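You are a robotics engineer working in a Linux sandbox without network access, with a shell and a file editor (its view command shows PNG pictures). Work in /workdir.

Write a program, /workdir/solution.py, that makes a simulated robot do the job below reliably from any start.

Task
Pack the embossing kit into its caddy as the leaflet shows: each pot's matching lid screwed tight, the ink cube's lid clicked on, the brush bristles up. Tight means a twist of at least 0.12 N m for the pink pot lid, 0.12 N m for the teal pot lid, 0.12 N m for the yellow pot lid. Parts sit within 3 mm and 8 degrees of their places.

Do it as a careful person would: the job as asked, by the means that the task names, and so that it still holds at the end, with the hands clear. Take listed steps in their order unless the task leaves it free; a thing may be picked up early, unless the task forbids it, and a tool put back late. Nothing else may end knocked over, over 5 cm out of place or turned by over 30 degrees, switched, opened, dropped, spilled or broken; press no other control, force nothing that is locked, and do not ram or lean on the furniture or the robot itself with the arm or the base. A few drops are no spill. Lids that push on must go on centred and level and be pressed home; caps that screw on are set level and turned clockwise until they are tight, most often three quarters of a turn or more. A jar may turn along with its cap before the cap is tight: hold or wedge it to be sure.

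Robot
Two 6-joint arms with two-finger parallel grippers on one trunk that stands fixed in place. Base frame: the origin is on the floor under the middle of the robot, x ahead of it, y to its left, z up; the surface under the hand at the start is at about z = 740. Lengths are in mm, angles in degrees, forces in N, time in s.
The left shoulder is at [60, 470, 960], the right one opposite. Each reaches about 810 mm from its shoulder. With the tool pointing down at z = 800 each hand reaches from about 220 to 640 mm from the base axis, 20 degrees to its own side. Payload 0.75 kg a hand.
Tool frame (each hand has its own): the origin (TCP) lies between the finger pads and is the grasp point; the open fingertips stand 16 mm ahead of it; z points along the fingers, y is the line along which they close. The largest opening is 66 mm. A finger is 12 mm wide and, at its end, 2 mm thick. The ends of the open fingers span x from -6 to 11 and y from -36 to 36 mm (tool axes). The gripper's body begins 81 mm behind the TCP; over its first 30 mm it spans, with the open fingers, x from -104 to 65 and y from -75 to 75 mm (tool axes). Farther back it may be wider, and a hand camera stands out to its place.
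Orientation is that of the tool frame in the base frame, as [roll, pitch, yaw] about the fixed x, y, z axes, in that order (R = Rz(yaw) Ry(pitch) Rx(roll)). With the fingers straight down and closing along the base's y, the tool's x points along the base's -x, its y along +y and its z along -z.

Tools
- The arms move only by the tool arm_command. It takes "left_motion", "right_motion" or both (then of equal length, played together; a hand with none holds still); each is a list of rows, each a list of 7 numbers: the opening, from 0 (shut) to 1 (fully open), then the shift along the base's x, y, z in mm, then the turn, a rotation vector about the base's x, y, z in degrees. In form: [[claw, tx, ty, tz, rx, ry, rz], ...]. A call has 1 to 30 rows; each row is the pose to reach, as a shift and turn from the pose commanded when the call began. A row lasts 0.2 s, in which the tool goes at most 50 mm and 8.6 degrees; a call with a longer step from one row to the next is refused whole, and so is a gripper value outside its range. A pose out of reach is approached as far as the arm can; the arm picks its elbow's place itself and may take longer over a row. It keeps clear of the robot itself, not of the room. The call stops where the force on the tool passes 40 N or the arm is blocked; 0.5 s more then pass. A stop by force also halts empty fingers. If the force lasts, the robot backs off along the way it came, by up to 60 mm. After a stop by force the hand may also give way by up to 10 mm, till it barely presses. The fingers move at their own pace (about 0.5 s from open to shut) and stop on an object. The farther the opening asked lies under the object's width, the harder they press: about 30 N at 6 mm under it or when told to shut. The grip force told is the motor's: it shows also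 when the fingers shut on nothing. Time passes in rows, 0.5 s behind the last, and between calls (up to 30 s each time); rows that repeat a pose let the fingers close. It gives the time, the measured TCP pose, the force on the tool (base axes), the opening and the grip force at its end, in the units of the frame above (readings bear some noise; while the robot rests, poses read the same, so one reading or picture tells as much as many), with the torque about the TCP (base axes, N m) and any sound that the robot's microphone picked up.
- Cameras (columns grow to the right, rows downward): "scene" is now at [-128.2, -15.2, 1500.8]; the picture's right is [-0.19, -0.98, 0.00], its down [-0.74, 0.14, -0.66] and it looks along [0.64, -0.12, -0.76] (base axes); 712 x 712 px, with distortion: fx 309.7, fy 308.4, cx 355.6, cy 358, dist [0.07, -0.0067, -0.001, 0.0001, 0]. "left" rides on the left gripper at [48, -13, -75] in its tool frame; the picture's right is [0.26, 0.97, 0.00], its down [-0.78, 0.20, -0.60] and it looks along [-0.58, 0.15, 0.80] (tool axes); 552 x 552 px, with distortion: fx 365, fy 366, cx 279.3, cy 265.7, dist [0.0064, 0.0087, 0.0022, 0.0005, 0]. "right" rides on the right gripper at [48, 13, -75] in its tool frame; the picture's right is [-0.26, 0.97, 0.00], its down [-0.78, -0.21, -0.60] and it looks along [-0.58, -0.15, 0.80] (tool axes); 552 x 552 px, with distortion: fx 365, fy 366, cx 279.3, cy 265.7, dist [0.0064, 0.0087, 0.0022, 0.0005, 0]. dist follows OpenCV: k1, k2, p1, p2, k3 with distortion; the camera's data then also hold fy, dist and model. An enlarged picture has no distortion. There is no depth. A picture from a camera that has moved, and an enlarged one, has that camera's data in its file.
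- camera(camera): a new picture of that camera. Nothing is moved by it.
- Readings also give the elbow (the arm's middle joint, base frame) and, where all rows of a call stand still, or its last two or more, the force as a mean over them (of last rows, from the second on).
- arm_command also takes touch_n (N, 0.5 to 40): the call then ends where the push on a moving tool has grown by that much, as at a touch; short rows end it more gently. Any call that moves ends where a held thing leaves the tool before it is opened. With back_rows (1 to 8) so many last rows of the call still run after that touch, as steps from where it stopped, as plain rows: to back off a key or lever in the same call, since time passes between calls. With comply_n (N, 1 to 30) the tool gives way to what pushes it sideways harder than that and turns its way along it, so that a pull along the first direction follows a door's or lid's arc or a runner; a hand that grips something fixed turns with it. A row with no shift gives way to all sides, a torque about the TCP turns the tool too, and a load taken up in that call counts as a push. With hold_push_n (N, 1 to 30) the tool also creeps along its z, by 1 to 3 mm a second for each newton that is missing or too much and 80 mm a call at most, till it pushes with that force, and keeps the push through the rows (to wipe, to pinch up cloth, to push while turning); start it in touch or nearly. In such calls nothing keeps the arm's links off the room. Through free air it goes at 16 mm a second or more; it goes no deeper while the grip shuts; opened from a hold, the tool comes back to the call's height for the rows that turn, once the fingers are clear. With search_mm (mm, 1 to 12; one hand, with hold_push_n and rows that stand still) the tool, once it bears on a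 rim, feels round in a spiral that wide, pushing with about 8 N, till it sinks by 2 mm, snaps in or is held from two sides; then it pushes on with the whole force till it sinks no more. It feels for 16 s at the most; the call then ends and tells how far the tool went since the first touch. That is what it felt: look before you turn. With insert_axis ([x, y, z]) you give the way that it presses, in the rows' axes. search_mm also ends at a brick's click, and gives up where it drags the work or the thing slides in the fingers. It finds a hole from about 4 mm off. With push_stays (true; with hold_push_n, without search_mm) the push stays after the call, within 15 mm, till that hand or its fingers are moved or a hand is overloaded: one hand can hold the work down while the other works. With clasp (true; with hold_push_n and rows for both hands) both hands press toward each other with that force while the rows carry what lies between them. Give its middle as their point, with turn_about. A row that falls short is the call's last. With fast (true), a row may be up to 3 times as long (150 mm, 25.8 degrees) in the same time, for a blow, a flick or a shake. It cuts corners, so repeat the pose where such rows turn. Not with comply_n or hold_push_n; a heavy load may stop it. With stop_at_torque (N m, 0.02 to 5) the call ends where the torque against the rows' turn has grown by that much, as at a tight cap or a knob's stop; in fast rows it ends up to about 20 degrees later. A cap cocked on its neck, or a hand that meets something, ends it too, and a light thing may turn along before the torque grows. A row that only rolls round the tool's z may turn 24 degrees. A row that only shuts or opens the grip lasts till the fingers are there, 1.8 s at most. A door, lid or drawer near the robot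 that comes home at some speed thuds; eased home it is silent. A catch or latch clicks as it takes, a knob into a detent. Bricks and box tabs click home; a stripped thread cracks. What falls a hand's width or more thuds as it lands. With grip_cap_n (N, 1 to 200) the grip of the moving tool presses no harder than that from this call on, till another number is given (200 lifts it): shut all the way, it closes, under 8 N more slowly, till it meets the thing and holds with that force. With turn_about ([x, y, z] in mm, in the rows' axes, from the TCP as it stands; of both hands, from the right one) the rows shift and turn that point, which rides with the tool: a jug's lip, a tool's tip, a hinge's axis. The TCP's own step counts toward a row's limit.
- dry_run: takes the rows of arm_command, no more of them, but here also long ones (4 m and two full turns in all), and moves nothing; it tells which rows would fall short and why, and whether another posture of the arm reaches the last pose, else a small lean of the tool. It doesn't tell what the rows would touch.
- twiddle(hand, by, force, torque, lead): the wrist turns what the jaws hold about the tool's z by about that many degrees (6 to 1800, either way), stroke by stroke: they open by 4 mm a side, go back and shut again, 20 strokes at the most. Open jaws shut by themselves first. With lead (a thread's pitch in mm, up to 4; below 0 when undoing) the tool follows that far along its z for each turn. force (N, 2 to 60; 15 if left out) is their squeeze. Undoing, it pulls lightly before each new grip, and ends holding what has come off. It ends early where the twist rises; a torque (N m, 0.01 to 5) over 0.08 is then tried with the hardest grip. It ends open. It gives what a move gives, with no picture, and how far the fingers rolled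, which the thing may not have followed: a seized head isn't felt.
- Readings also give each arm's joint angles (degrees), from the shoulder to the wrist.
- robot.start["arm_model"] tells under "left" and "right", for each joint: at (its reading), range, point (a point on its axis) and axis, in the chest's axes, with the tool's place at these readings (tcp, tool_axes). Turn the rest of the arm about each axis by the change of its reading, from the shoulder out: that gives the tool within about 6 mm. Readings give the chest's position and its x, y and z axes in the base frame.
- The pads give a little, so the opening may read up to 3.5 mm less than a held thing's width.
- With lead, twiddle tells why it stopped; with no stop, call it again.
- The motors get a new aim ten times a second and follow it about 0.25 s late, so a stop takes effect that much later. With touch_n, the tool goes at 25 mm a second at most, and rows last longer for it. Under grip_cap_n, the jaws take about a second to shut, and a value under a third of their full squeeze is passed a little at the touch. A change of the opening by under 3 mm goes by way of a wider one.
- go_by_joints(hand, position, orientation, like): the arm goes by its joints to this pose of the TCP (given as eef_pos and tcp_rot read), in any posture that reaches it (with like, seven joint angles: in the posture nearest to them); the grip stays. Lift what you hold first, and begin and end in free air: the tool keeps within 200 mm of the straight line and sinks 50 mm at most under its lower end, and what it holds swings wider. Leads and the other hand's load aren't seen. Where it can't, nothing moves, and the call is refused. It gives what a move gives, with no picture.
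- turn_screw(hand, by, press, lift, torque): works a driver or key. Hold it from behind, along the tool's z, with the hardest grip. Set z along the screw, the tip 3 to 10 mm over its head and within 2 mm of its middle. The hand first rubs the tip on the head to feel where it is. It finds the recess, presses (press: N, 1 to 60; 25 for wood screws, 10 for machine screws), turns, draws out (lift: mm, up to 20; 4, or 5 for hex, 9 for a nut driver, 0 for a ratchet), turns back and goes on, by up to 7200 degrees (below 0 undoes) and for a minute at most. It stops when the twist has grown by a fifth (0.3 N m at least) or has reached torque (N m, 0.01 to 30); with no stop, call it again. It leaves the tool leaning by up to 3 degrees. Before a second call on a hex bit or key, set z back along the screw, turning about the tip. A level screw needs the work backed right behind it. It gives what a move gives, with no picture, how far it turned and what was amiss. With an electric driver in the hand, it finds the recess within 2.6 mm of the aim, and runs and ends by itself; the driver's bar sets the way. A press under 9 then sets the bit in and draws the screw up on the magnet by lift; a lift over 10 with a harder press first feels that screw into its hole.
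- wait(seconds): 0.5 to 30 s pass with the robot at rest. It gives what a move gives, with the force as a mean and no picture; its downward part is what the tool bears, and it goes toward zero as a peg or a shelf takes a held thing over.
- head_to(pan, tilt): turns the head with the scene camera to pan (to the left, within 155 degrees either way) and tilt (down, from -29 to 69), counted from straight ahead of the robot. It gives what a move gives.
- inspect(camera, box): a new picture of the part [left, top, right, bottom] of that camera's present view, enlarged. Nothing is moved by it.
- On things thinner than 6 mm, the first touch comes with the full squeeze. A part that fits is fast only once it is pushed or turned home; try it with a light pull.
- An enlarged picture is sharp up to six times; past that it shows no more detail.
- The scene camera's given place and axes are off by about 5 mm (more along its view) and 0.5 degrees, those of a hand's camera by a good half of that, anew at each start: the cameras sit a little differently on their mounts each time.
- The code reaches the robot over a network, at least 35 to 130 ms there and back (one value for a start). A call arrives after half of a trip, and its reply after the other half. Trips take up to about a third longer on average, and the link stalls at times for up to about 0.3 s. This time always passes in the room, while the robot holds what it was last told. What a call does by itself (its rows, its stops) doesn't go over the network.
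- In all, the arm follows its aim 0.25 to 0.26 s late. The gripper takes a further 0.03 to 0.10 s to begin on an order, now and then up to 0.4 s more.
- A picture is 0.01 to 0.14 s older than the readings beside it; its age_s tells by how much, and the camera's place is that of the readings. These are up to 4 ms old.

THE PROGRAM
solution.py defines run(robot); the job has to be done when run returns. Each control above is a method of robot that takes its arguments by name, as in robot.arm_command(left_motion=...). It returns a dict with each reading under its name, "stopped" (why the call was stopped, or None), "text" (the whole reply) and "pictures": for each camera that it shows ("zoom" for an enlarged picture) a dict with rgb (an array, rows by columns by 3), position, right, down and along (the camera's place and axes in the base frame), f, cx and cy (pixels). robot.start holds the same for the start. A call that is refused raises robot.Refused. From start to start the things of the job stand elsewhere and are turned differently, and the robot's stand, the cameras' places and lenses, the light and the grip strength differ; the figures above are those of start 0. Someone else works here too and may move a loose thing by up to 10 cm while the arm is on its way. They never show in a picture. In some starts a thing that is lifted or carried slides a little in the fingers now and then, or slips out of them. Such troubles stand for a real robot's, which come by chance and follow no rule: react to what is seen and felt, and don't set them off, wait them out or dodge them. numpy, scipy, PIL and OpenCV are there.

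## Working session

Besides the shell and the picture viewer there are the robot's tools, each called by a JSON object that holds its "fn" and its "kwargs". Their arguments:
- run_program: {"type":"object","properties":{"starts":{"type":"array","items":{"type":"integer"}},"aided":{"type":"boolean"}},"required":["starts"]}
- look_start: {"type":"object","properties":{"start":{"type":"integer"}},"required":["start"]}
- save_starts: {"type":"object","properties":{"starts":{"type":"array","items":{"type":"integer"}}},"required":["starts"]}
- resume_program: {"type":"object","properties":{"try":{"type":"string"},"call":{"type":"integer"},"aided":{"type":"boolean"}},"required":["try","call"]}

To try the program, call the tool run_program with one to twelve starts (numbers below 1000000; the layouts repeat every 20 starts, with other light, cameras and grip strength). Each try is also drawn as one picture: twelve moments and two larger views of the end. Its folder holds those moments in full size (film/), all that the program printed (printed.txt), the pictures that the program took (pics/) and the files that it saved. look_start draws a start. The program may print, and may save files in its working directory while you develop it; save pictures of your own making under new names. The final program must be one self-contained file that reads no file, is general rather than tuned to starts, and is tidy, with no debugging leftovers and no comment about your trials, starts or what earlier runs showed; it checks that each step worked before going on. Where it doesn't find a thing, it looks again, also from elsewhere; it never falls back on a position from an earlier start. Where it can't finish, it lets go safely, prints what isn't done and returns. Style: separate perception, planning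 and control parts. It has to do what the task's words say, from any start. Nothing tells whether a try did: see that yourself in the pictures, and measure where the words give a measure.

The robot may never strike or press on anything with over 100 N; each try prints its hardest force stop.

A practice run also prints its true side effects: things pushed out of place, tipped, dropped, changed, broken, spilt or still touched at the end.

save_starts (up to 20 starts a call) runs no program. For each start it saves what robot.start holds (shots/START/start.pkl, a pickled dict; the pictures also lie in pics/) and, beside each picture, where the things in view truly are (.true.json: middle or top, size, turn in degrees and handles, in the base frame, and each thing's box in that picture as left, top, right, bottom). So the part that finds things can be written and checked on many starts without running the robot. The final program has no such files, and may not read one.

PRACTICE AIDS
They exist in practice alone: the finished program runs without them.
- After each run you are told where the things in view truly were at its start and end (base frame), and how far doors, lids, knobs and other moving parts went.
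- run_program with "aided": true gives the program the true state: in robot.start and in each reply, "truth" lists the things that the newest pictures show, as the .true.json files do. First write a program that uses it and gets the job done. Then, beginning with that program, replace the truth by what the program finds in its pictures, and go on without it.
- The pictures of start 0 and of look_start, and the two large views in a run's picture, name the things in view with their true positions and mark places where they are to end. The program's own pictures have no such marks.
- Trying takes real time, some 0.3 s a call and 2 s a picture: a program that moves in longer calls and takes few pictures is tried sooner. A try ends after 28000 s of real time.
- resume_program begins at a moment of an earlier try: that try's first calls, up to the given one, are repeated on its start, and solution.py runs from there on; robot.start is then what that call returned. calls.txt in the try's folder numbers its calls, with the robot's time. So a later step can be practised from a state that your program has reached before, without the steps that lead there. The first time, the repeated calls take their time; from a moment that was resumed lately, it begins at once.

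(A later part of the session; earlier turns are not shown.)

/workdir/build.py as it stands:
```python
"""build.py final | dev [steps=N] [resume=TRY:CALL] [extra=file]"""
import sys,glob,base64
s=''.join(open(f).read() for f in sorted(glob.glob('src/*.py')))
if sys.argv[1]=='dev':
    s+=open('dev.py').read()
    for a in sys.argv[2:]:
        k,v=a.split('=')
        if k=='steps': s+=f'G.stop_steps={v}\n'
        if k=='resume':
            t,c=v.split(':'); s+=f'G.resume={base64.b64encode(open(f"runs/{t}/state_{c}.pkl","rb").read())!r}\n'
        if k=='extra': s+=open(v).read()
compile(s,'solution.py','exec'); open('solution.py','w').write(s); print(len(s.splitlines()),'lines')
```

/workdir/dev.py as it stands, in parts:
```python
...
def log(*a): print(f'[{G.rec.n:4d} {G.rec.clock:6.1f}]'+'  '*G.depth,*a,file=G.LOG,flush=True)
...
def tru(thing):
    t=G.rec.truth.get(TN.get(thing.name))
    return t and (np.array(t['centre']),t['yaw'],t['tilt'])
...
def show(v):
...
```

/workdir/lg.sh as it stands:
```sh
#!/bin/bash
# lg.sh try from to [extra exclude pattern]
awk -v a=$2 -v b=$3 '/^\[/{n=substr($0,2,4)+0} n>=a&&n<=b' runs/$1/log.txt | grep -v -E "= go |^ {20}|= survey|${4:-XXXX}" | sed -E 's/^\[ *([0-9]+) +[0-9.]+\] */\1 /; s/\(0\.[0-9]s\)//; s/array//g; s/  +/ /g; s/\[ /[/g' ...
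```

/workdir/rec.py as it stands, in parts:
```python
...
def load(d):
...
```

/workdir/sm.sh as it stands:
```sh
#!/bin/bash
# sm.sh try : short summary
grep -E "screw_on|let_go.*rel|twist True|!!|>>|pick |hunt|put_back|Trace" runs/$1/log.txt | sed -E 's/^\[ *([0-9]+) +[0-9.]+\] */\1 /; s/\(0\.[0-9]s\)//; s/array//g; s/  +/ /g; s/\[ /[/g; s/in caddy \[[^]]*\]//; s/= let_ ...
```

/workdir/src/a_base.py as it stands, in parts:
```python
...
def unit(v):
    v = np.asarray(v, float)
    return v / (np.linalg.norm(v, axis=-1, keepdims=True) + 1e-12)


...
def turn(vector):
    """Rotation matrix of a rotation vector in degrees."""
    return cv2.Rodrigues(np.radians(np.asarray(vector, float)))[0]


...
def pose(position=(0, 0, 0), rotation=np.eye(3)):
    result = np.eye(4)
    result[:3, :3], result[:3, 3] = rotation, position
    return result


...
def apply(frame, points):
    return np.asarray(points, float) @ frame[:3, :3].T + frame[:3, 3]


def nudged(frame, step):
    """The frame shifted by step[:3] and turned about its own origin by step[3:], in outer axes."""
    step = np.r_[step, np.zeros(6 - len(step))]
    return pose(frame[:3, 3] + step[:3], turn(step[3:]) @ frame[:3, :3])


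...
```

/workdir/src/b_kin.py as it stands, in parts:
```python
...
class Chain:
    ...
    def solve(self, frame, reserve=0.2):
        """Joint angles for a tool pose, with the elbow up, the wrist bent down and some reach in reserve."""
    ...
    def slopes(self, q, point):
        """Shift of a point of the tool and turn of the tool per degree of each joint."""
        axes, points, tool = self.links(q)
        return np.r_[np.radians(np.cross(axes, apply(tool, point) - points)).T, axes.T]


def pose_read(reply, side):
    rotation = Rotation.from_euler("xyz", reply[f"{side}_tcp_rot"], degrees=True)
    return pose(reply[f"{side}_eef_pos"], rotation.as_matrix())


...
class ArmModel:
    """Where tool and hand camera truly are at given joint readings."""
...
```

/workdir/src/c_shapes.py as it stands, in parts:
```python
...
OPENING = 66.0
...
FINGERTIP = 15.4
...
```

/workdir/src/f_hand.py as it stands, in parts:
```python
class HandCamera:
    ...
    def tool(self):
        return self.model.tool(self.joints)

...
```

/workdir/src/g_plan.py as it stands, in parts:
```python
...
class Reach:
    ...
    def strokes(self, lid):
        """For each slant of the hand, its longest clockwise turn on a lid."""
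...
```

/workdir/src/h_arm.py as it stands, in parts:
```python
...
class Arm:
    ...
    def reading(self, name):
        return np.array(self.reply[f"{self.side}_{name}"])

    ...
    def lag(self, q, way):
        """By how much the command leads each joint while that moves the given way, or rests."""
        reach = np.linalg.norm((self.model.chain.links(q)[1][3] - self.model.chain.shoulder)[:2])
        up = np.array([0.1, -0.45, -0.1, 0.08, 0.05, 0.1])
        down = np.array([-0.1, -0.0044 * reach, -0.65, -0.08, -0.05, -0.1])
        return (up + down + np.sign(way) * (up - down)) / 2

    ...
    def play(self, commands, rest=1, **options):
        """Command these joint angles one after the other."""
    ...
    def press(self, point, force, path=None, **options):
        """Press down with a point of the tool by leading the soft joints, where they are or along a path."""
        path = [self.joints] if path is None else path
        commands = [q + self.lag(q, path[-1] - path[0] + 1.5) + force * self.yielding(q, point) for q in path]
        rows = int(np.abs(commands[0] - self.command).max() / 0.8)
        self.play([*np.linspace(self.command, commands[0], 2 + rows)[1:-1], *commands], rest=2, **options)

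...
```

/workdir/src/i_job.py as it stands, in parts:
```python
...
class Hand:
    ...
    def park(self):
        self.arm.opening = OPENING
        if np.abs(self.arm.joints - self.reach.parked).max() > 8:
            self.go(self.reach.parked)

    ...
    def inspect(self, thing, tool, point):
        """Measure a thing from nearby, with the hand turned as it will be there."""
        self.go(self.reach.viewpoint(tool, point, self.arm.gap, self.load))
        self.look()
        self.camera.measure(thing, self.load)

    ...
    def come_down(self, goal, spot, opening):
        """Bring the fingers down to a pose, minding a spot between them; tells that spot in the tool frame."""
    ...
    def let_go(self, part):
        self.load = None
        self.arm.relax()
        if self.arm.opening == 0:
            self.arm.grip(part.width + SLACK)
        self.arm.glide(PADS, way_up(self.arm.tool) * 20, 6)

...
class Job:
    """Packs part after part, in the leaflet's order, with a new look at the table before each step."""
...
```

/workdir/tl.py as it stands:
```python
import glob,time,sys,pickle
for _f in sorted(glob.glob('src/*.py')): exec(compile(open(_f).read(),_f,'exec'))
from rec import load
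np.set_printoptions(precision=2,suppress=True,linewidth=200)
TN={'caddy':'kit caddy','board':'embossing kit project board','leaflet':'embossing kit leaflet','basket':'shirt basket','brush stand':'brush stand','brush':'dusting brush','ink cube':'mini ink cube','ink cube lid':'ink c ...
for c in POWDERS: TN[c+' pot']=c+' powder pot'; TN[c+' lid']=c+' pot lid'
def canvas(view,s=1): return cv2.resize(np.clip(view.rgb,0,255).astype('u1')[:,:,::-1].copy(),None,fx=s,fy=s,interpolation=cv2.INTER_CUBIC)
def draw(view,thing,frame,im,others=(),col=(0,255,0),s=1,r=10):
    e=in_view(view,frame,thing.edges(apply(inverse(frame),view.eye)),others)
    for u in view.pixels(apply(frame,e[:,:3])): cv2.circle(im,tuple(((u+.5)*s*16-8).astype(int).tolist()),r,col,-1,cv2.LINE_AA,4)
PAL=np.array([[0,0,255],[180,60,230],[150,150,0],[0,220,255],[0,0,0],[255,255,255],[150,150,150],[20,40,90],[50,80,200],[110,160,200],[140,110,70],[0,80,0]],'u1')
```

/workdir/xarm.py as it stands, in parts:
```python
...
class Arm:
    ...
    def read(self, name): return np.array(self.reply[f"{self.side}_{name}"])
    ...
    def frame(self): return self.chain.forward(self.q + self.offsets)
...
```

```bash
cd /workdir; grep XX runs/032_start59/log.txt | sed -E 's/^\[ *([0-9]+) +[0-9.]+\] */\1 /; s/  +/ /g; s/\[ /[/g; s/XX//'; ls runs/032_start59/pics | tr '\n' ' '
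```

```text
9  teal lid Stroke(right pitch -30 angle 45) force 25 apart 31 roll 12.5 ramp 25
10  touch lid 0 pot 0 rel 441 tilt 0 at [554. -67.] caddy [522. -68.] gap 30.5 tip [0.5 0.6 2.3] Fz 7.9 M6 0.05
12  press lid -1 pot 0 rel 440 tilt 3 at [551. -69.] caddy [522. -69.] gap 30.5 tip [-3.4 -3. 2.7] Fz 24.3 M6 -0.06
14  11 lid 2 pot 2 rel 441 tilt 3 at [552. -70.] caddy [522. -69.] gap 30.8 tip [-6.3 -6. 2.9] Fz 23.4 M6 -0.12
16  22 lid 5 pot 5 rel 441 tilt 4 at [552. -70.] caddy [522. -69.] gap 30.4 tip [-4. -7. 2.8] Fz 23.3 M6 -0.18
18  34 lid 8 pot 7 rel 442 tilt 4 at [552. -70.] caddy [522. -69.] gap 30.5 tip [-1.6 -7.7 3.3] Fz 23.9 M6 -0.19
20  45 lid 9 pot 9 rel 441 tilt 4 at [552. -70.] caddy [522. -69.] gap 30.5 tip [0.8 -8.3 3.4] Fz 24.6 M6 -0.26
22  eased lid 9 pot 9 rel 441 tilt 0 at [554. -67.] caddy [522. -69.] gap 31.0 tip [3.4 -2.3 3.7] Fz 10.4 M6 -0.08
24  off lid 9 pot 9 rel 441 tilt 0 at [553. -67.] caddy [522. -69.] gap 30.5 tip [1.9 -3.8 18.4] Fz -4.8 M6 0.03
32  teal lid Stroke(right pitch -30 angle 45) force 25 apart 31 roll 4 ramp 25
32  touch lid 0 pot 0 rel 442 tilt 0 at [553. -67.] caddy [522. -69.] gap 30.7 tip [0.5 0.5 2.3] Fz 5.5 M6 -0.05
33  press lid 0 pot 0 rel 442 tilt 2 at [551. -69.] caddy [522. -69.] gap 30.7 tip [-3.4 -3.6 2.6] Fz 26.9 M6 -0.05
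34  11 lid 1 pot 2 rel 441 tilt 1 at [552. -69.] caddy [521. -69.] gap 31.0 tip [-5.9 -5.7 2.3] Fz 23.0 M6 -0.07
35  22 lid 5 pot 5 rel 442 tilt 1 at [552. -69.] caddy [521. -69.] gap 30.8 tip [-6.3 -5.6 2.2] Fz 23.8 M6 -0.19
36  34 lid 8 pot 9 rel 441 tilt 1 at [553. -69.] caddy [521. -69.] gap 30.8 tip [-3.8 -5.6 2.3] Fz 23.7 M6 -0.14
37  45 lid 11 pot 12 rel 441 tilt 1 at [553. -68.] caddy [521. -69.] gap 30.7 tip [-1.6 -5.2 2.4] Fz 24.2 M6 -0.17
38  eased lid 10 pot 11 rel 441 tilt 0 at [553. -67.] caddy [522. -69.] gap 30.8 tip [0.7 -2.6 2.8] Fz 6.8 M6 -0.09
40  off lid 10 pot 11 rel 441 tilt 0 at [553. -67.] caddy [522. -69.] gap 30.6 tip [-1.5 -4.6 15.5] Fz -6.6 M6 0.01
49  teal lid Stroke(right pitch -30 angle 45) force 25 apart 31 roll 21 ramp 25
50  touch lid 0 pot 0 rel 442 tilt 0 at [553. -67.] caddy [522. -69.] gap 30.7 tip [0.8 0.9 2.3] Fz 7.0 M6 0.03
52  press lid -2 pot -1 rel 441 tilt 3 at [550. -69.] caddy [521. -69.] gap 30.7 tip [-3.7 -2. 3. ] Fz 24.8 M6 -0.09
54  11 lid 1 pot 2 rel 441 tilt 3 at [551. -70.] caddy [521. -69.] gap 30.6 tip [-4.9 -6. 3.1] Fz 23.7 M6 -0.20
56  22 lid 6 pot 5 rel 443 tilt 6 at [551. -72.] caddy [521. -69.] gap 30.3 tip [-2.4 -7.9 4.1] Fz 25.2 M6 -0.24
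58  34 lid 8 pot 7 rel 443 tilt 7 at [551. -72.] caddy [521. -69.] gap 30.5 tip [0.9 -9.1 4.4] Fz 25.1 M6 -0.20
60  45 lid 9 pot 8 rel 443 tilt 7 at [550. -71.] caddy [521. -69.] gap 30.5 tip [3.2 -9.7 4.6] Fz 25.5 M6 -0.19
62  eased lid 9 pot 8 rel 443 tilt 0 at [552. -67.] caddy [521. -69.] gap 31.0 tip [5.1 -2.5 5.2] Fz 7.0 M6 -0.07
64  off lid 8 pot 8 rel 442 tilt 0 at [553. -67.] caddy [521. -69.] gap 30.4 tip [4. -4.5 20.1] Fz -4.7 M6 -0.01
73  teal lid Stroke(right pitch -30 angle 45) force 25 apart 36 roll 12.5 ramp 25
73  touch lid 0 pot 0 rel 442 tilt 0 at [553. -67.] caddy [521. -69.] gap 35.9 tip [0.7 0.2 2.2] Fz 6.4 M6 -0.05
74  press lid 1 pot 0 rel 443 tilt 6 at [549. -70.] caddy [521. -69.] gap 35.9 tip [-3.8 -4. 3.6] Fz 24.5 M6 -0.07
75  11 lid 4 pot 4 rel 442 tilt 4 at [551. -70.] caddy [521. -69.] gap 35.7 tip [-5.7 -6.4 3.1] Fz 23.4 M6 -0.20
76  22 lid 8 pot 7 rel 443 tilt 4 at [551. -70.] caddy [521. -69.] gap 35.4 tip [-2.4 -7.3 3.2] Fz 24.5 M6 -0.32
77  34 lid 11 pot 9 rel 444 tilt 4 at [551. -71.] caddy [521. -69.] gap 35.4 tip [-0.1 -7.8 3.5] Fz 25.5 M6 -0.24
78  45 lid 12 pot 11 rel 443 tilt 4 at [551. -71.] caddy [521. -69.] gap 35.6 tip [2.6 -8.7 3.3] Fz 24.8 M6 -0.25
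79  eased lid 12 pot 11 rel 443 tilt 0 at [552. -67.] caddy [521. -69.] gap 36.1 tip [4.2 -4.6 3.7] Fz 8.7 M6 -0.08
81  off lid 12 pot 11 rel 443 tilt 0 at [552. -68.] caddy [521. -69.] gap 35.7 tip [3.2 -6.5 19. ] Fz -5.4 M6 -0.00
94  pink lid Stroke(left pitch -30 angle 30) force 25 apart 31 roll 12.5 ramp 25
95  touch lid 0 pot 0 rel 440 tilt 0 at [550. 2.] caddy [521. -69.] gap 31.0 tip [-0. -1.2 0.8] Fz 4.6 M6 -0.07
97  press lid -1 pot 0 rel 439 tilt 10 at [544. 7.] caddy [521. -69.] gap 31.1 tip [-8.2 7. 1.4] Fz 26.4 M6 0.03
99  8 lid 3 pot 3 rel 440 tilt 8 at [545. 6.] caddy [521. -69.] gap 31.1 tip [-8.9 7.8 1.1] Fz 26.0 M6 -0.03
101  15 lid 8 pot 7 rel 441 tilt 6 at [545. 5.] caddy [521. -69.] gap 31.1 tip [-8.5 8.1 0.6] Fz 24.8 M6 -0.12
103  22 lid 11 pot 10 rel 441 tilt 6 at [545. 5.] caddy [521. -69.] gap 30.7 tip [-8.4 7. 0.8] Fz 24.1 M6 -0.06
105  30 lid 15 pot 13 rel 442 tilt 6 at [545. 5.] caddy [521. -69.] gap 30.7 tip [-7.8 6.1 0.8] Fz 23.7 M6 -0.08
107  eased lid 14 pot 13 rel 441 tilt 0 at [551. 1.] caddy [522. -69.] gap 30.9 tip [-0.2 -0.2 2.9] Fz 5.0 M6 0.02
109  off lid 14 pot 13 rel 441 tilt 0 at [550. 1.] caddy [522. -69.] gap 30.9 tip [-3. 1. 16.7] Fz -5.4 M6 0.05
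118  pink lid Stroke(left pitch -30 angle 30) force 25 apart 31 roll 4 ramp 25
118  touch lid 0 pot 0 rel 442 tilt 0 at [551. 1.] caddy [522. -69.] gap 31.2 tip [0.4 -0.7 0.8] Fz 3.6 M6 0.03
119  press lid 0 pot 0 rel 442 tilt 9 at [545. 6.] caddy [521. -69.] gap 31.2 tip [-6.2 5.8 1.4] Fz 26.7 M6 0.06
120  8 lid 1 pot 2 rel 441 tilt 10 at [545. 7.] caddy [521. -69.] gap 31.2 tip [-7.6 9. 1.2] Fz 24.8 M6 0.00
121  15 lid 4 pot 5 rel 441 tilt 7 at [547. 6.] caddy [521. -69.] gap 31.3 tip [-6.8 8.8 0.7] Fz 23.7 M6 0.02
122  22 lid 7 pot 7 rel 442 tilt 3 at [548. 3.] caddy [521. -69.] gap 31.3 tip [-5.9 7.7 0.2] Fz 24.1 M6 -0.01
123  30 lid 9 pot 9 rel 442 tilt 1 at [548. 3.] caddy [521. -69.] gap 31.3 tip [-5.7 8.3 -0.2] Fz 22.9 M6 -0.05
124  eased lid 10 pot 10 rel 442 tilt 1 at [555. -3.] caddy [525. -72.] gap 31.4 tip [0. 1.7 0.5] Fz 4.1 M6 0.02
126  off lid 10 pot 10 rel 442 tilt 0 at [555. -2.] caddy [525. -72.] gap 30.8 tip [-1.1 1.7 19.1] Fz -4.3 M6 -0.01
136  pink lid Stroke(left pitch -30 angle 30) force 25 apart 31 roll 21 ramp 25
137  touch lid 0 pot 0 rel 442 tilt 0 at [555. -2.] caddy [525. -72.] gap 30.7 tip [0.2 -0.2 1. ] Fz 3.1 M6 0.06
138  stop stopped in row 9 (left hand): the force on the tool passed its limit at 40 N (th
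141  eased lid 0 pot 0 rel 442 tilt 0 at [555. -2.] caddy [525. -72.] gap 30.7 tip [-1.3 1.3 0.8] Fz 5.1 M6 -0.00
143  off lid 0 pot 0 rel 442 tilt 0 at [555. -2.] caddy [525. -72.] gap 30.7 tip [-2. 1.6 16.1] Fz -4.1 M6 0.04
150  pink lid Stroke(left pitch -40 angle 40) force 25 apart 36 roll 12.5 ramp 25
150  touch lid 0 pot 0 rel 442 tilt 0 at [555. -1.] caddy [525. -72.] gap 36.1 tip [0.4 -0.7 0.6] Fz 4.1 M6 0.12
151  press lid -1 pot -1 rel 442 tilt 8 at [551. 3.] caddy [525. -72.] gap 35.7 tip [-5.5 6.2 0.9] Fz 27.2 M6 -0.02
152  10 lid -6 pot -6 rel 442 tilt 4 at [554. 1.] caddy [525. -72.] gap 36.6 tip [-7.6 9. -1.8] Fz 26.8 M6 0.35
153  20 lid -5 pot -5 rel 442 tilt 3 at [556. -1.] caddy [525. -72.] gap 36.3 tip [-6.7 10. -2.6] Fz 26.3 M6 0.26
154  30 lid 2 pot 2 rel 442 tilt 7 at [559. -2.] caddy [525. -72.] gap 36.3 tip [-1.7 11.4 -2.4] Fz 25.9 M6 0.31
155  40 lid 6 pot 5 rel 443 tilt 13 at [562. -3.] caddy [525. -72.] gap 36.2 tip [2.8 12.7 -2.7] Fz 25.9 M6 0.25
156  eased lid 6 pot 6 rel 442 tilt 13 at [562. -4.] caddy [525. -72.] gap 36.2 tip [3.5 3.1 -1. ] Fz 2.9 M6 0.04
158  off lid 6 pot 6 rel 442 tilt 12 at [562. -4.] caddy [525. -72.] gap 35.9 tip [2.5 4.1 17.9] Fz -5.5 M6 0.02
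1001_left.json 1001_left.png 1003_left.json 1003_left.png 1005_left.json 1005_left.png 1007_left.json 1007_left.png 1011_left.json 1011_left.png 1028_left.json 1028_left.png 1037_left.json 1037_left.png 1042_left.json 1042_left.png 1046_left.json 1046_left.png 900_right.json 900_right.png 908_right.json 908_right.png 910_right.json 910_right.png 912_right.json 912_right.png 914_right.json 914_right.png 916_right.json 916_right.png 918_right.json 918_right.png 920_right.json 920_right.png 925_right.json 925_right.png 941_right.json 941_right.png 949_right.json 949_right.png 951_right.json 951_right.png 953_right.json 953_right.png 955_right.json 955_right.png 957_right.json 957_right.png 959_right.json 959_right.png 961_right.json 961_right.png 965_right.json 965_right.png 986_left.json 986_left.png 995_left.json 995_left.png 997_left.json 997_left.png 999_left.json 999_left.png 
```

```bash
cd /workdir && python - <<'E'
import cv2,numpy as np
rows=[]
for side,ns in (('right',[908,910,912,914,916,918]),('left',[995,997,999,1001,1003,1005])):
    rows.append([cv2.imread(f'runs/032_start59/pics/{n}_{side}.png')[130:430,130:430] for n in ns])
im=np.vstack([np.hstack(r) for r in rows]); cv2.imwrite('v/o.png',cv2.convertScaleAbs(im,alpha=1.5))
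E
```

```text
(no output)
```

View /workdir/v/o.png

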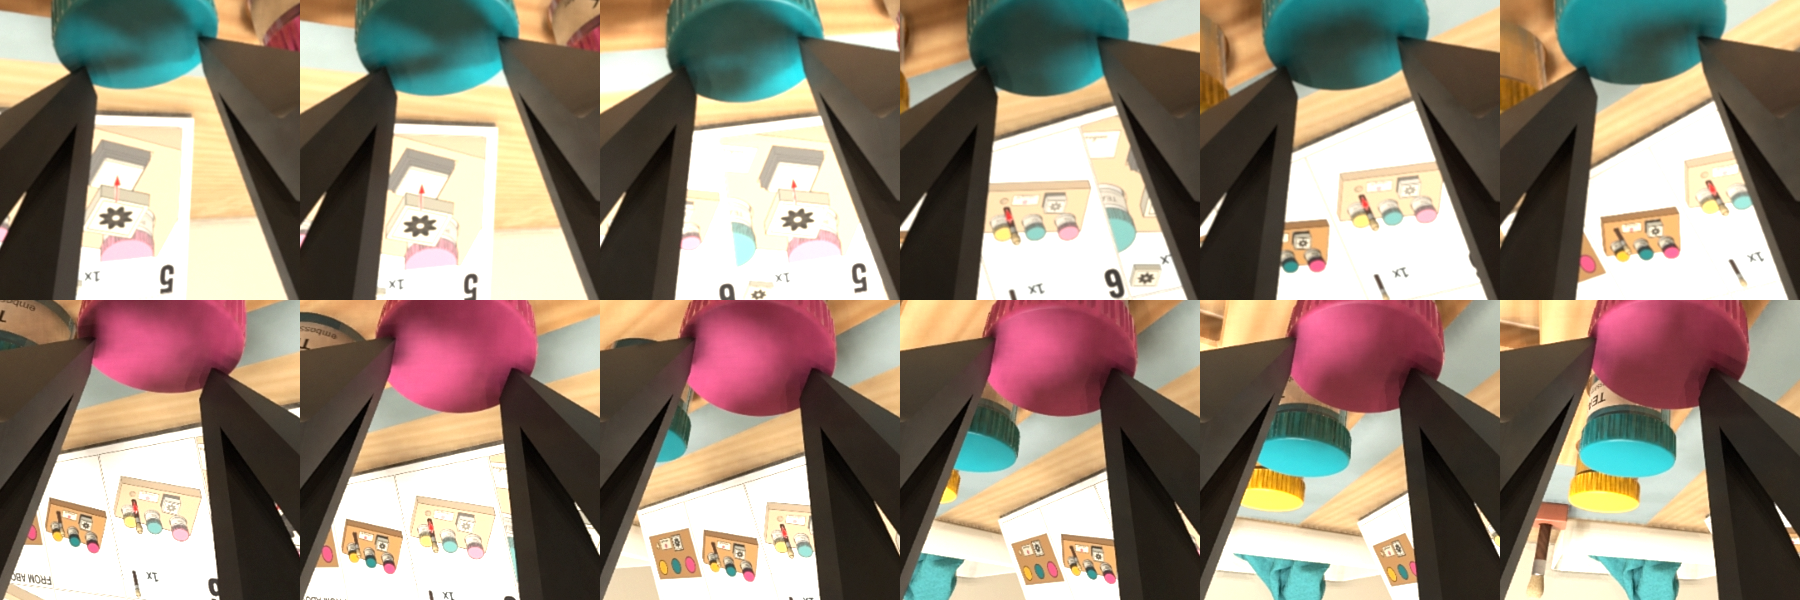

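```bash
cd /workdir
cat > t10.py <<'E'
"""t10.py try a b side lidname : per call tip reading vs truth"""
import sys; A=sys.argv[1:]; sys.argv=['x']
exec(open('replay.py').read())
R=load(A[0]); a,b,side,name=int(A[1]),int(A[2]),A[3],A[4]
st=pickle.load(open(sorted(glob.glob(f'runs/{A[5] if len(A)>5 else A[0]}/state_*.pkl'),key=lambda f:int(f.split('_')[-1][:-4]))[-1],'rb'))
m=ArmModel(st['start'],side); m.errors=st['hands'][side=='right'][0]; T={}
for i,(n,k,r) in enumerate(R[:b+1]):
    for t in r.get('truth',[]): T[t['name']]=t
    if i<a or f'{side}_tcp_rot' not in r: continue
    q=m.chain.solve(pose_read(r,side)); tool=m.tool(q); tip=apply(tool,[-1.6,0,FINGERTIP]); L=T[name+' pot lid']; P=T[name+' powder pot']
    rad=unit(np.r_[(tip-m.chain.shoulder)[:2],0]); B=np.array([rad,np.cross(Z,rad),Z]) if i==a else B
    if i==a: t0,l0,c0=tip,np.array(L['centre']),np.array(T['kit caddy']['centre'])
    J=m.chain.slopes(q,np.zeros(3)); tau=np.degrees(J[:3]).T@r[f'{side}_ft_force']/1000+J[3:].T@r[f'{side}_moment']
    print(i,len(k.get(f'{side}_motion',[])),'tip',(B@(tip-t0)).round(1),'lid',(B@(L['centre']-l0)).round(),L['tilt'],int(L['yaw']),int(P['yaw']),'cad',(B@(T['kit caddy']['centre']-c0))[:2].round(),'ylev %.1f'%np.degrees(tool[2,1]),'q',q.round(1),'tau',tau.round(2),'Fz',r[f'{side}_ft_force'][2])
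E
W=150 ./lg.sh 028_start8 225 330 "home_in|= grip|calibrate|grasp_on|hover|>>|STEP|= lower" | head -50
```

```text
229 carry yellow pot
229 pick right Hold(yellow pot,right,pitch -10,cost 0.2)
232 = measure yellow pot sup 0.85 like 0.53 shown 1.00 doubt 0.00 at [352.9 8.2 773.2] lean 0.0 ERR [-1.5 0.5 -0. ] tilt 0 
237 = come_down miss [-0.3 -0.4 0.4 -0.4 -0. -0. ] 
240 put right None
242 = measure caddy sup 0.89 like 0.70 shown 0.26 doubt 0.00 at [492.2 -47.3 760.1] lean 0.0 yaw -90.6 TRUE (([501., -49., 760.]), -91.0, 0) 
257 = let_go true (([532., -120., 780.]), -21.0, 0) in caddy [70.45 32.23 20. ] 
263 carry pink lid
263 pick right Hold(pink lid,right,pitch -30,cost 1.6)
265 = measure pink lid sup 0.92 like 0.94 shown 1.00 doubt 0.00 at [492.2 -195.8 755.2] lean 0.0 ERR [0.4 -1.6 0.2] tilt 0 
271 = come_down miss [0.7 0.1 0.1 0.2 0. 0. ] 
274 put right None
276 = measure pink pot sup 0.86 like 0.44 shown 0.73 doubt 0.00 at [524.4 22.9 780.3] lean 0.1 ERR [0.9 1.1 0.3] tilt 0 
287 = press 4.0 at [524.1 22.7 798.8] F [-7.2 -7.2 7.7] M [0.28 -0.38 0.01] q [46. 60. 43. -0. 48. 2.] 
290 = let_go true (([532., 21., 805.]), -64.0, 0) in caddy [-70.53 29.77 45. ] rel 293.0 turned 0 
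297 fasten pink lid
297 screw_on left pink lid Stroke(left pitch -30 angle 45)
300 = measure pink lid sup 0.92 like 0.88 shown 1.00 doubt 0.00 at [523.9 22.5 804.8] lean 0.9 ERR [1.4 0.8 -0.2] tilt 0 
307 = come_down miss [0.5 0. 1.5 -0.4 0.2 -0.1] 
308 = press 10.0 at [523.7 23.7 812.2] F [12.3 -12.3 13.6] M [-0.11 -0.23 0.03] q [-43. 50. 60. -2. 40. 3.] 
309 = press 10.0 at [523.1 25.2 812.1] F [-12. 8.6 10.3] M [-0.2 -0.4 0.16] q [-36. 61. 40. -27. 63. 63.] 
311 = let_go true (([532., 21., 804.]), -104.0, 0) in caddy [-70.53 29.77 44. ] rel 333.0 turned 35 
313 = measure pink lid sup 0.93 like 0.91 shown 1.00 doubt 0.00 at [523.4 22.7 804.3] lean 0.4 ERR [0.3 0.8 0.3] tilt 0 
319 = come_down miss [0.6 -0.4 1.7 0.5 0. -0.1] 
320 = press 10.0 at [523.2 23.3 811.8] F [14.4 -13.5 12.8] M [-0.16 -0.2 -0.02] q [-44. 51. 59. -0. 41. 2.] 
321 = press 10.0 at [522.4 24.9 811.4] F [-11.7 7.9 11. ] M [-0.11 -0.46 0.17] q [-37. 61. 39. -26. 64. 62.] 
323 = let_go true (([531., 22., 804.]), -144.0, 0) in caddy [-71.51 28.76 44. ] rel 12.0 turned 70 
325 = measure pink lid sup 0.92 like 0.91 shown 1.00 doubt 0.00 at [523. 22.9 804. ] lean 0.4 ERR [1.4 1.8 -0. ] tilt 0 
330 = come_down miss [1. -0.4 1.9 0.2 0.4 0.3] 
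```

```bash
cd /workdir && grep -nE "= press 2[0-9]|screw_on" runs/028_start8/log.txt | sed -E 's/^[0-9]+:\[ *([0-9]+) +[0-9.]+\] */\1 /' | cut -c1-40 | tr '\n' ';' | cut -c1-1500; echo; python t10.py 028_start8 396 402 left pink | sed -E 's/  +/ /g; s/\[ /[/g'
```

```text
297 screw_on left pink lid Stroke(left p;425 = press 23.0 at [517.5  29.6 809.3] ;426 = press 23.0 at [515.7  34.3 808.9] ;439 = press 23.0 at [515.9  30.9 808.6] ;440 = press 23.0 at [509.7  33.9 808.3] ;452 = press 23.0 at [505.9  40.7 808.6] ;453 = press 23.0 at [503.1  48.2 808.1] ;465 = press 23.0 at [504.1  40.2 808.3] ;466 = press 23.0 at [500.2  49.1 808.1] ;476 = press 23.0 at [500.9  41.6 808.2] ;477 = press 23.0 at [497.5  49.9 808. ] ;494 screw_on left pink lid Stroke(left p;504 = press 23.0 at [497.6  45.4 808.4] ;505 = press 23.0 at [498.   53.6 807.9] ;517 = press 25.0 at [495.6  46.8 808.7] ;518 = press 25.0 at [494.4  55.4 808.1] ;520 !! screw_on the pink lid does not fe;525 screw_on left pink lid Stroke(left p;535 = press 23.0 at [495.6  46.4 808.5] ;536 = press 23.0 at [496.4  53.9 808. ] ;546 = press 23.0 at [495.   47.4 808.6] ;547 = press 23.0 at [495.2  53.9 808. ] ;558 = press 23.0 at [494.1  48.2 808.4] ;559 = press 23.0 at [489.8  53.2 807.8] ;570 = press 25.0 at [491.8  50.7 807.9] ;612 screw_on right teal lid Stroke(right;724 screw_on right teal lid Stroke(right;733 = press 23.0 at [490.9 -20.6 809.2] ;734 = press 23.0 at [486.3 -22.5 808.4] ;754 screw_on right teal lid Stroke(right;765 = press 23.0 at [485.6 -25.5 809. ] ;766 = press 23.0 at [480.6 -25.4 808.2] ;776 = press 23.0 at [485.5 -25.1 808.6] ;777 = press 23.0 at [481.5 -27.2 807.7] ;787 = press 23.0 at [483.8 -28.7 807.9] ;788 = press 23.0 at [480.1 -33.3 807.3] ;792 !! screw_on the teal

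396 2 tip [0. 0. 0.] lid [0. 0. 0.] 0 22 -136 cad [0. 0.] ylev -0.3 q [-43.4 50. 61. -1.4 39.2 3.4] tau [0.25 -2.99 -1.13 -0.04 0.08 -0.05] Fz 5.4
397 4 tip [-0.6 0.7 -0.3] lid [0. 0. 0.] 1 22 -136 cad [0. 0.] ylev -0.3 q [-43.3 50. 60.9 -1.4 39.4 3.3] tau [-0.05 -11.19 -10.48 -0.05 -4.82 -0.02] Fz 13.0
398 11 tip [-5.3 -4.6 -0.7] lid [0. 0. 0.] 1 -15 -136 cad [-1. 1.] ylev -0.4 q [-36.2 59.5 42.4 -27.2 62.5 64.2] tau [-1.54 -5.05 -0.82 -0.62 1.65 0.06] Fz 10.0
399 2 tip [-5.2 -4.7 -0.3] lid [0. 0. 0.] 0 -15 -136 cad [-1. 1.] ylev -0.2 q [-36.2 59.3 42.9 -27.4 62.1 64.5] tau [-1.49 1.56 2. -0.01 1.28 0.05] Fz -1.3
400 5 tip [-8.7 -4. 11.3] lid [0. 0. 0.] 0 -14 -135 cad [-1. 1.] ylev -0.5 q [-36.2 57.6 43.8 -26.7 63.1 63.5] tau [0.42 2.54 -0.77 0.14 -2.22 -0.02] Fz -6.6
401 15 tip [-27.2 1.4 16.4] lid [0. 0. 0.] 0 -14 -135 cad [-1. 1.] ylev 0.1 q [-43.4 43. 70.9 -0.7 36.6 2.6] tau [0.21 1.11 -3.11 0.05 -2.41 0.01] Fz -4.9
```

```bash
cd /workdir && sed -i "s/\[-1.6,0,FINGERTIP\]/[8.4,0,FINGERTIP]/; s/,'tau',tau.round(2)//" t10.py && for r in "424 428" "438 442" "451 455" "464 468" "503 507"; do python t10.py 028_start8 $r left pink | sed -E 's/  +/ /g; s/\[ /[/g'; echo; done; for r in "732 736" "764 768"; do python t10.py 028_start8 $r right teal | sed -E 's/  +/ /g; s/\[ /[/g'; echo; done;  ./sm.sh 028_start8 | grep rel | sed -n 9,22p; grep -n -A8 "def yielding\|def press" runs/028_start8/solution.py | head -40; grep STIFFNESS runs/028_start8/solution.py
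```

```text
424 2 tip [0. 0. 0.] lid [0. 0. 0.] 0 -57 -136 cad [0. 0.] ylev 0.2 q [-43.6 49.7 61.7 -0.3 38.2 2.2] Fz 4.7
425 6 tip [-5.3 0.2 -0.2] lid [-4. 0. 0.] 3 -57 -135 cad [-1. 0.] ylev 0.1 q [-43.5 49.4 62. -0.5 39.8 2.3] Fz 25.7
426 13 tip [-9.9 2.4 -0.5] lid [-6. 0. -1.] 1 -88 -138 cad [-4. 0.] ylev -1.0 q [-36.4 58.6 43.8 -25.8 63.4 63.5] Fz 20.6
427 3 tip [-9.3 2.4 -0. ] lid [-5. -1. -1.] 0 -88 -138 cad [-4. 0.] ylev -0.9 q [-36.3 58.8 43.4 -25.9 63.6 63.8] Fz -0.1
428 5 tip [-9.3 2.4 13.9] lid [-5. -1. -1.] 0 -88 -138 cad [-4. 0.] ylev -0.8 q [-36.4 57.4 43.4 -25.6 64.5 62.9] Fz -5.7

438 2 tip [0. 0. 0.] lid [0. 0. 0.] 0 -87 -137 cad [0. 0.] ylev 0.4 q [-43.7 49.3 62.5 -0. 38.1 2.1] Fz 6.6
439 6 tip [-5. 0.4 -0.7] lid [-5. 1. 0.] 1 -87 -136 cad [-3. 0.] ylev 0.3 q [-43.7 49. 62.7 0. 39.4 1.9] Fz 24.8
440 13 tip [-11.6 -1.8 -0.9] lid [-11. 0. 0.] 1 -133 -136 cad [-8. 0.] ylev -1.6 q [-36.7 58.2 44.6 -25.7 63.8 63.6] Fz 23.1
441 3 tip [-11.3 -2.1 -0.1] lid [-11. 0. 0.] 1 -133 -136 cad [-8. 0.] ylev -1.5 q [-36.7 58. 44.9 -26. 63.5 64. ] Fz 2.4
442 5 tip [-14.4 -0.5 11. ] lid [-11. 0. 0.] 0 -132 -134 cad [-8. 0.] ylev -1.5 q [-36.7 56.6 45.3 -25.1 64.7 63. ] Fz -6.8

451 2 tip [0. 0. 0.] lid [0. 0. 0.] 0 -132 -134 cad [0. 0.] ylev -0.3 q [-43.5 46.2 68.6 -1.3 35. 2.8] Fz 4.9
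452 6 tip [-4.7 0.9 -0.6] lid [-5. 1. 0.] 2 -131 -134 cad [-3. 0.] ylev -0.3 q [-43.4 46.1 68.5 -1.1 36.6 2.6] Fz 25.2
453 13 tip [-11.9 4.3 -1. ] lid [-6. 0. 0.] 1 -148 -137 cad [-5. -1.] ylev -1.8 q [-35.8 53.7 53.6 -27.6 59.7 66.3] Fz 22.7
454 3 tip [-11. 4.1 -0.1] lid [-4. 0. 0.] 1 -148 -137 cad [-4. 0.] ylev -1.7 q [-35.8 53.8 53.5 -27.9 59.7 66.6] Fz 4.6
455 5 tip [-11.1 5.8 13.5] lid [-5. -1. 0.] 0 -148 -137 cad [-4. 0.] ylev -1.4 q [-35.7 52.4 53.3 -27.1 60.7 65.5] Fz -4.9

464 2 tip [0. 0. 0.] lid [0. 0. 0.] 3 -149 -138 cad [0. 0.] ylev 0.6 q [-43.9 46.2 68.5 0.4 35.4 1.6] Fz 8.1
465 6 tip [-4.8 0.3 -1. ] lid [-4. 0. -1.] 2 -149 -138 cad [-1. -1.] ylev 0.5 q [-43.9 46.1 68.5 0.5 36.9 1.5] Fz 25.4
466 13 tip [-13.8 3.9 -1.2] lid [-7. 0. -1.] 1 -164 -149 cad [-4. 0.] ylev -1.6 q [-36.2 53.3 54.1 -26.3 59.8 65.6] Fz 23.7
467 3 tip [-13.4 3.7 -0.4] lid [-6. 0. -1.] 1 -164 -149 cad [-4. 0.] ylev -1.4 q [-36.2 53.2 54.3 -26.4 59.6 65.9] Fz 1.3
468 5 tip [-14.6 5.2 13.8] lid [-6. -1. -1.] 0 -164 -149 cad [-4. 0.] ylev -1.0 q [-36.2 51.6 54.4 -25.6 60.7 64.9] Fz -6.3

503 2 tip [0. 0. 0.] lid [0. 0. 0.] 0 -176 -160 cad [0. 0.] ylev 0.1 q [-43.9 50.2 58. 0.2 51.6 1.7] Fz 6.6
504 6 tip [-2.8 0.2 -0.2] lid [-2. -1. 0.] 2 -176 -160 cad [0. 0.] ylev 0.0 q [-43.8 50.1 58.1 0. 52.3 2. ] Fz 26.2
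505 15 tip [-8.3 6.4 -0.6] lid [-1. 0. 0.] 1 156 173 cad [0. 0.] ylev -1.0 q [-37.9 60.7 37.3 -17.8 75.9 70.9] Fz 22.7
506 3 tip [-7.7 6.1 0.2] lid [-1. -1. 0.] 1 156 173 cad [0. 0.] ylev -1.0 q [-37.9 60.9 36.8 -17.9 76.2 70.9] Fz 3.2
507 5 tip [-8.5 6.6 15.5] lid [-1. -1. 0.] 0 156 173 cad [0. 0.] ylev -0.7 q [-37.9 59.4 36.7 -17.6 77.4 70.5] Fz -2.9

732 2 tip [0. 0. 0.] lid [0. 0. 0.] 0 5 64 cad [0. 0.] ylev 0.0 q [45.2 52.8 52.3 1.4 54.9 -0.7] Fz 4.9
733 6 tip [-3.5 0.3 -0.3] lid [-4. -1. 1.] 3 5 64 cad [0. 0.] ylev 0.0 q [45.2 52.6 52.4 1.3 55.8 -0.5] Fz 24.6
734 14 tip [-8.1 2.3 -1.2] lid [-5. -1. 0.] 1 -35 62 cad [-4. 0.] ylev -1.4 q [50.3 60.8 36.6 -15.4 73.3 58.8] Fz 23.6
735 3 tip [-7.9 2.1 -0.2] lid [-5. -1. 0.] 0 -35 62 cad [-4. 0.] ylev -1.2 q [50.3 60.4 37.2 -15.5 72.8 59. ] Fz -0.2
736 5 tip [-9.3 2.7 16.3] lid [-5. -1. 0.] 0 -34 62 cad [-4. 0.] ylev -1.2 q [50.3 59.2 36.3 -15.1 75. 58.3] Fz -1.2

764 2 tip [0. 0. 0.] lid [0. 0. 0.] 0 -35 62 cad [0. 0.] ylev -0.1 q [45.2 50.3 57.3 1.3 51.6 -0.8] Fz 5.9
765 6 tip [-3.5 0.4 -0.1] lid [-4. 1. 1.] 3 -35 62 cad [0. 0.] ylev -0.1 q [45.2 50.2 57.3 1.3 52.6 -0.7] Fz 25.6
766 15 tip [-6.8 4.1 -1. ] lid [-3. 0. 0.] 0 -77 60 cad [-1. 0.] ylev -0.7 q [51. 60.7 36.9 -16.9 75.2 68.9] Fz 19.2
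767 3 tip [-6.3 4.2 -0.2] lid [-2. 1. 0.] 0 -77 60 cad [-1. 0.] ylev -0.6 q [51. 60.7 36.8 -17. 75.2 69. ] Fz 0.2
768 5 tip [-6.4 4.4 15.9] lid [-2. 1. 0.] 0 -77 60 cad [-1. 0.] ylev -0.1 q [51. 59.2 36.6 -16.8 76.3 68.9] Fz -3.7

400  (([529., 24., 802.]), -14.0, 0)  rel 239.0 turned 280 
413  (([529., 24., 802.]), -58.0, 0)  rel 282.0 turned 315 
428  (([525., 27., 801.]), -88.0, 0)  rel 310.0 turned 350 
442  (([517., 35., 801.]), -132.0, 0)  rel 358.0 turned 385 
455  (([513., 37., 801.]), -148.0, 0)  rel 11.0 turned 420 
468  (([510., 39., 801.]), -164.0, 0)  rel 15.0 turned 455 
479  (([508., 42., 801.]), -177.0, 0)  rel 16.0 turned 490 
507  (([507., 42., 801.]), 156.0, 0)  rel 17.0 turned 540 
520  (([506., 43., 801.]), 142.0, 0)  rel 19.0 turned 540 
538  (([505., 45., 801.]), 107.0, 0)  rel 19.0 turned 470 
549  (([504., 46., 801.]), 78.0, 0)  rel 20.0 turned 520 
561  (([501., 49., 801.]), 69.0, 0)  rel 23.0 turned 540 
574  (([497., 51., 801.]), 68.0, 0)  rel 23.0 turned 540 
605  (([503., -19., 805.]), -86.0, 0)  rel 160.0 turned 0 
1341:    def yielding(self, q, point):
1342-        """By how much the command leads each joint per newton with which a point of the tool presses down."""
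1343-        return np.degrees(-np.degrees(self.model.chain.slopes(q, point)[2]) / 1000 / STIFFNESS)
1344-
1345-    def anchor(self):
1346-        """Make the commanded pose known again, by commanding the present one outright."""
1347-        self.command = self.joints + self.lag(self.joints, 0)
1348-        goal = self.model.chain.forward(self.command)
1349-        with contextlib.suppress(self.robot.Refused):
--
1438:    def press(self, point, force, path=(), **options):
1439-        """Press down with a point of the tool by leading the soft joints, perhaps along joint angles."""
1440-        path = [self.joints, *path]
1441-        commands = [q + self.lag(q, path[-1] - path[0] + 1.5) + force * self.yielding(q, point) for q in path]
1442-        self.play([*np.linspace(self.command, commands[0], 2 + force // 6)[1:-1], *commands], rest=2, **options)
1443-
1444-    def meets_torque(self, torque, *pressing):
1445-        """Press along joint angles until the turn is resisted with a torque; tells whether it is."""
1446-        try:
STIFFNESS = np.array([43, 265, 227, 78, 37, 10.4])          # of the joints' servos, N m per radian
        return np.degrees(-np.degrees(self.model.chain.slopes(q, point)[2]) / 1000 / STIFFNESS)
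```

```bash
cd /workdir && cat > x/e5.py <<'E'
def xsweep(job,lid,share,joint,values,base):
    stroke=max((s for r in job.hand_of for s in r.strokes(lid)),key=lambda s:s.merit); hand=job.hand_of[stroke.reach]; arm=hand.arm
    for h in job.hands:
        if h is not hand: h.park()
    start=pose(rotation=turn(-Z*share))@stroke.start
    arm.opening=OPENING; hand.inspect(lid,stroke.start,lid.frame[:3,3])
    tips=hand.come_down(nudged(start,lid.frame[:3,3]),lid.frame[:3,3]-lid.foot,28)
    q=arm.joints; t0=apply(arm.tool,tips); l0=tru(lid)[0]; c0=tru(job.world.caddy)[0]
    rad=unit(np.r_[(t0-arm.model.chain.shoulder)[:2],0]); B=np.array([rad,np.cross(Z,rad),Z])
    lever=-np.degrees(arm.model.chain.slopes(q,tips)[2])/1000
    log(f'XX {lid.name} {show(stroke)} share {share} q {q.round()} lever {lever.round(3)*1000} rad {np.degrees(B[0]@arm.model.chain.slopes(q,tips)[:3]).round()} tan {np.degrees(B[1]@arm.model.chain.slopes(q,tips)[:3]).round()}')
    try:
        for v in values:
            C=np.array(base,float); C[joint]=v
            cmd=q+arm.lag(q,1)+25*np.degrees(lever*C/1000)
            arm.play(np.linspace(arm.command,cmd,2+int(np.abs(cmd-arm.command).max()/.8))[1:],rest=2)
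            log(f'XX  C {v} e {(cmd-arm.joints).round(2)} tip {(B@(apply(arm.tool,tips)-t0)).round(1)} lid {(B@(tru(lid)[0]-l0))[:2].round()} {tru(lid)[2]} cad {(B@(tru(job.world.caddy)[0]-c0))[:2].round()} F {(B@arm.reading("ft_force")).round()} M {(B@arm.reading("moment")).round(2)}')
    except Setback as e: log('XX   stop',str(e)[:80])
    arm.press(tips,0,[q]); hand.let_go(lid)
def xrun(self):
    P,T,Yl=self.world.lids; C=[0,3.77,2.3,6,8,50]
    xsweep(self,T,0,4,(8,4,0,-4,4,8,12,16,20,12,8),C)
    xsweep(self,T,40,3,(6,2,-2,-6,2,6,10,14,20,12,6),C)
    xsweep(self,P,0,4,(8,4,1,-2,4,8,11,14,17,12,8),C)
Job.run=xrun
E
python build.py dev resume=031_start59:842 extra=x/e5.py
```

```text
1952 lines
```

{"fn": "resume_program", "kwargs": {"try": "031_start59", "call": 842, "aided": true}}

```text
start 59: the program ran to its end; ended at 1514 s after 74 calls; force stops 0; side effects: none; picture: runs/033_start59/film.png
truly, at the start (base frame, mm): kit caddy middle [527.0, -69.0, 760.0], turned -87.0 degrees; pink powder pot middle [410.0, -51.0, 773.0], turned 33.0 degrees; teal powder pot middle [435.0, 172.0, 773.0], turned -91.0 degrees; yellow powder pot middle [589.0, 118.0, 773.0], turned 114.0 degrees; mini ink cube middle [374.0, 40.0, 763.0], turned -114.0 degrees; dusting brush middle [526.0, -384.0, 803.0], turned 93.0 degrees; pink pot lid middle [388.0, -258.0, 755.0], turned 42.0 degrees; teal pot lid middle [590.0, -242.0, 755.0], turned -175.0 degrees; yellow pot lid middle [654.0, -330.0, 755.0], turned -104.0 degrees; ink cube lid middle [460.0, -249.0, 755.0], turned 102.0 degrees; brush stand middle [526.0, -384.0, 760.0], turned -87.0 degrees; embossing kit project board middle [495.0, -70.0, 744.0], turned -87.0 degrees
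truly, at the end (base frame, mm): kit caddy middle [522.0, -68.0, 760.0], turned -88.0 degrees; pink powder pot middle [550.0, 4.0, 780.0], turned -46.0 degrees; teal powder pot middle [554.0, -66.0, 780.0], turned -70.0 degrees; yellow powder pot middle [556.0, -136.0, 780.0], turned 27.0 degrees; mini ink cube middle [373.0, 40.0, 763.0], turned -114.0 degrees; dusting brush middle [525.0, -384.0, 803.0], turned 93.0 degrees; pink pot lid middle [550.0, 4.0, 801.0], turned 5.0 degrees; teal pot lid middle [554.0, -66.0, 801.0], turned 99.0 degrees; yellow pot lid middle [556.0, -136.0, 801.0], turned 151.0 degrees; ink cube lid middle [459.0, -249.0, 755.0], turned 102.0 degrees; embossing kit project board middle [494.0, -70.0, 744.0], turned -87.0 degrees; embossing kit leaflet middle [809.0, -160.0, 873.0], turned -85.0 degrees; brush stand middle [525.0, -384.0, 760.0], turned -87.0 degrees
calls 74 clock 1514.3 cpu 2
```

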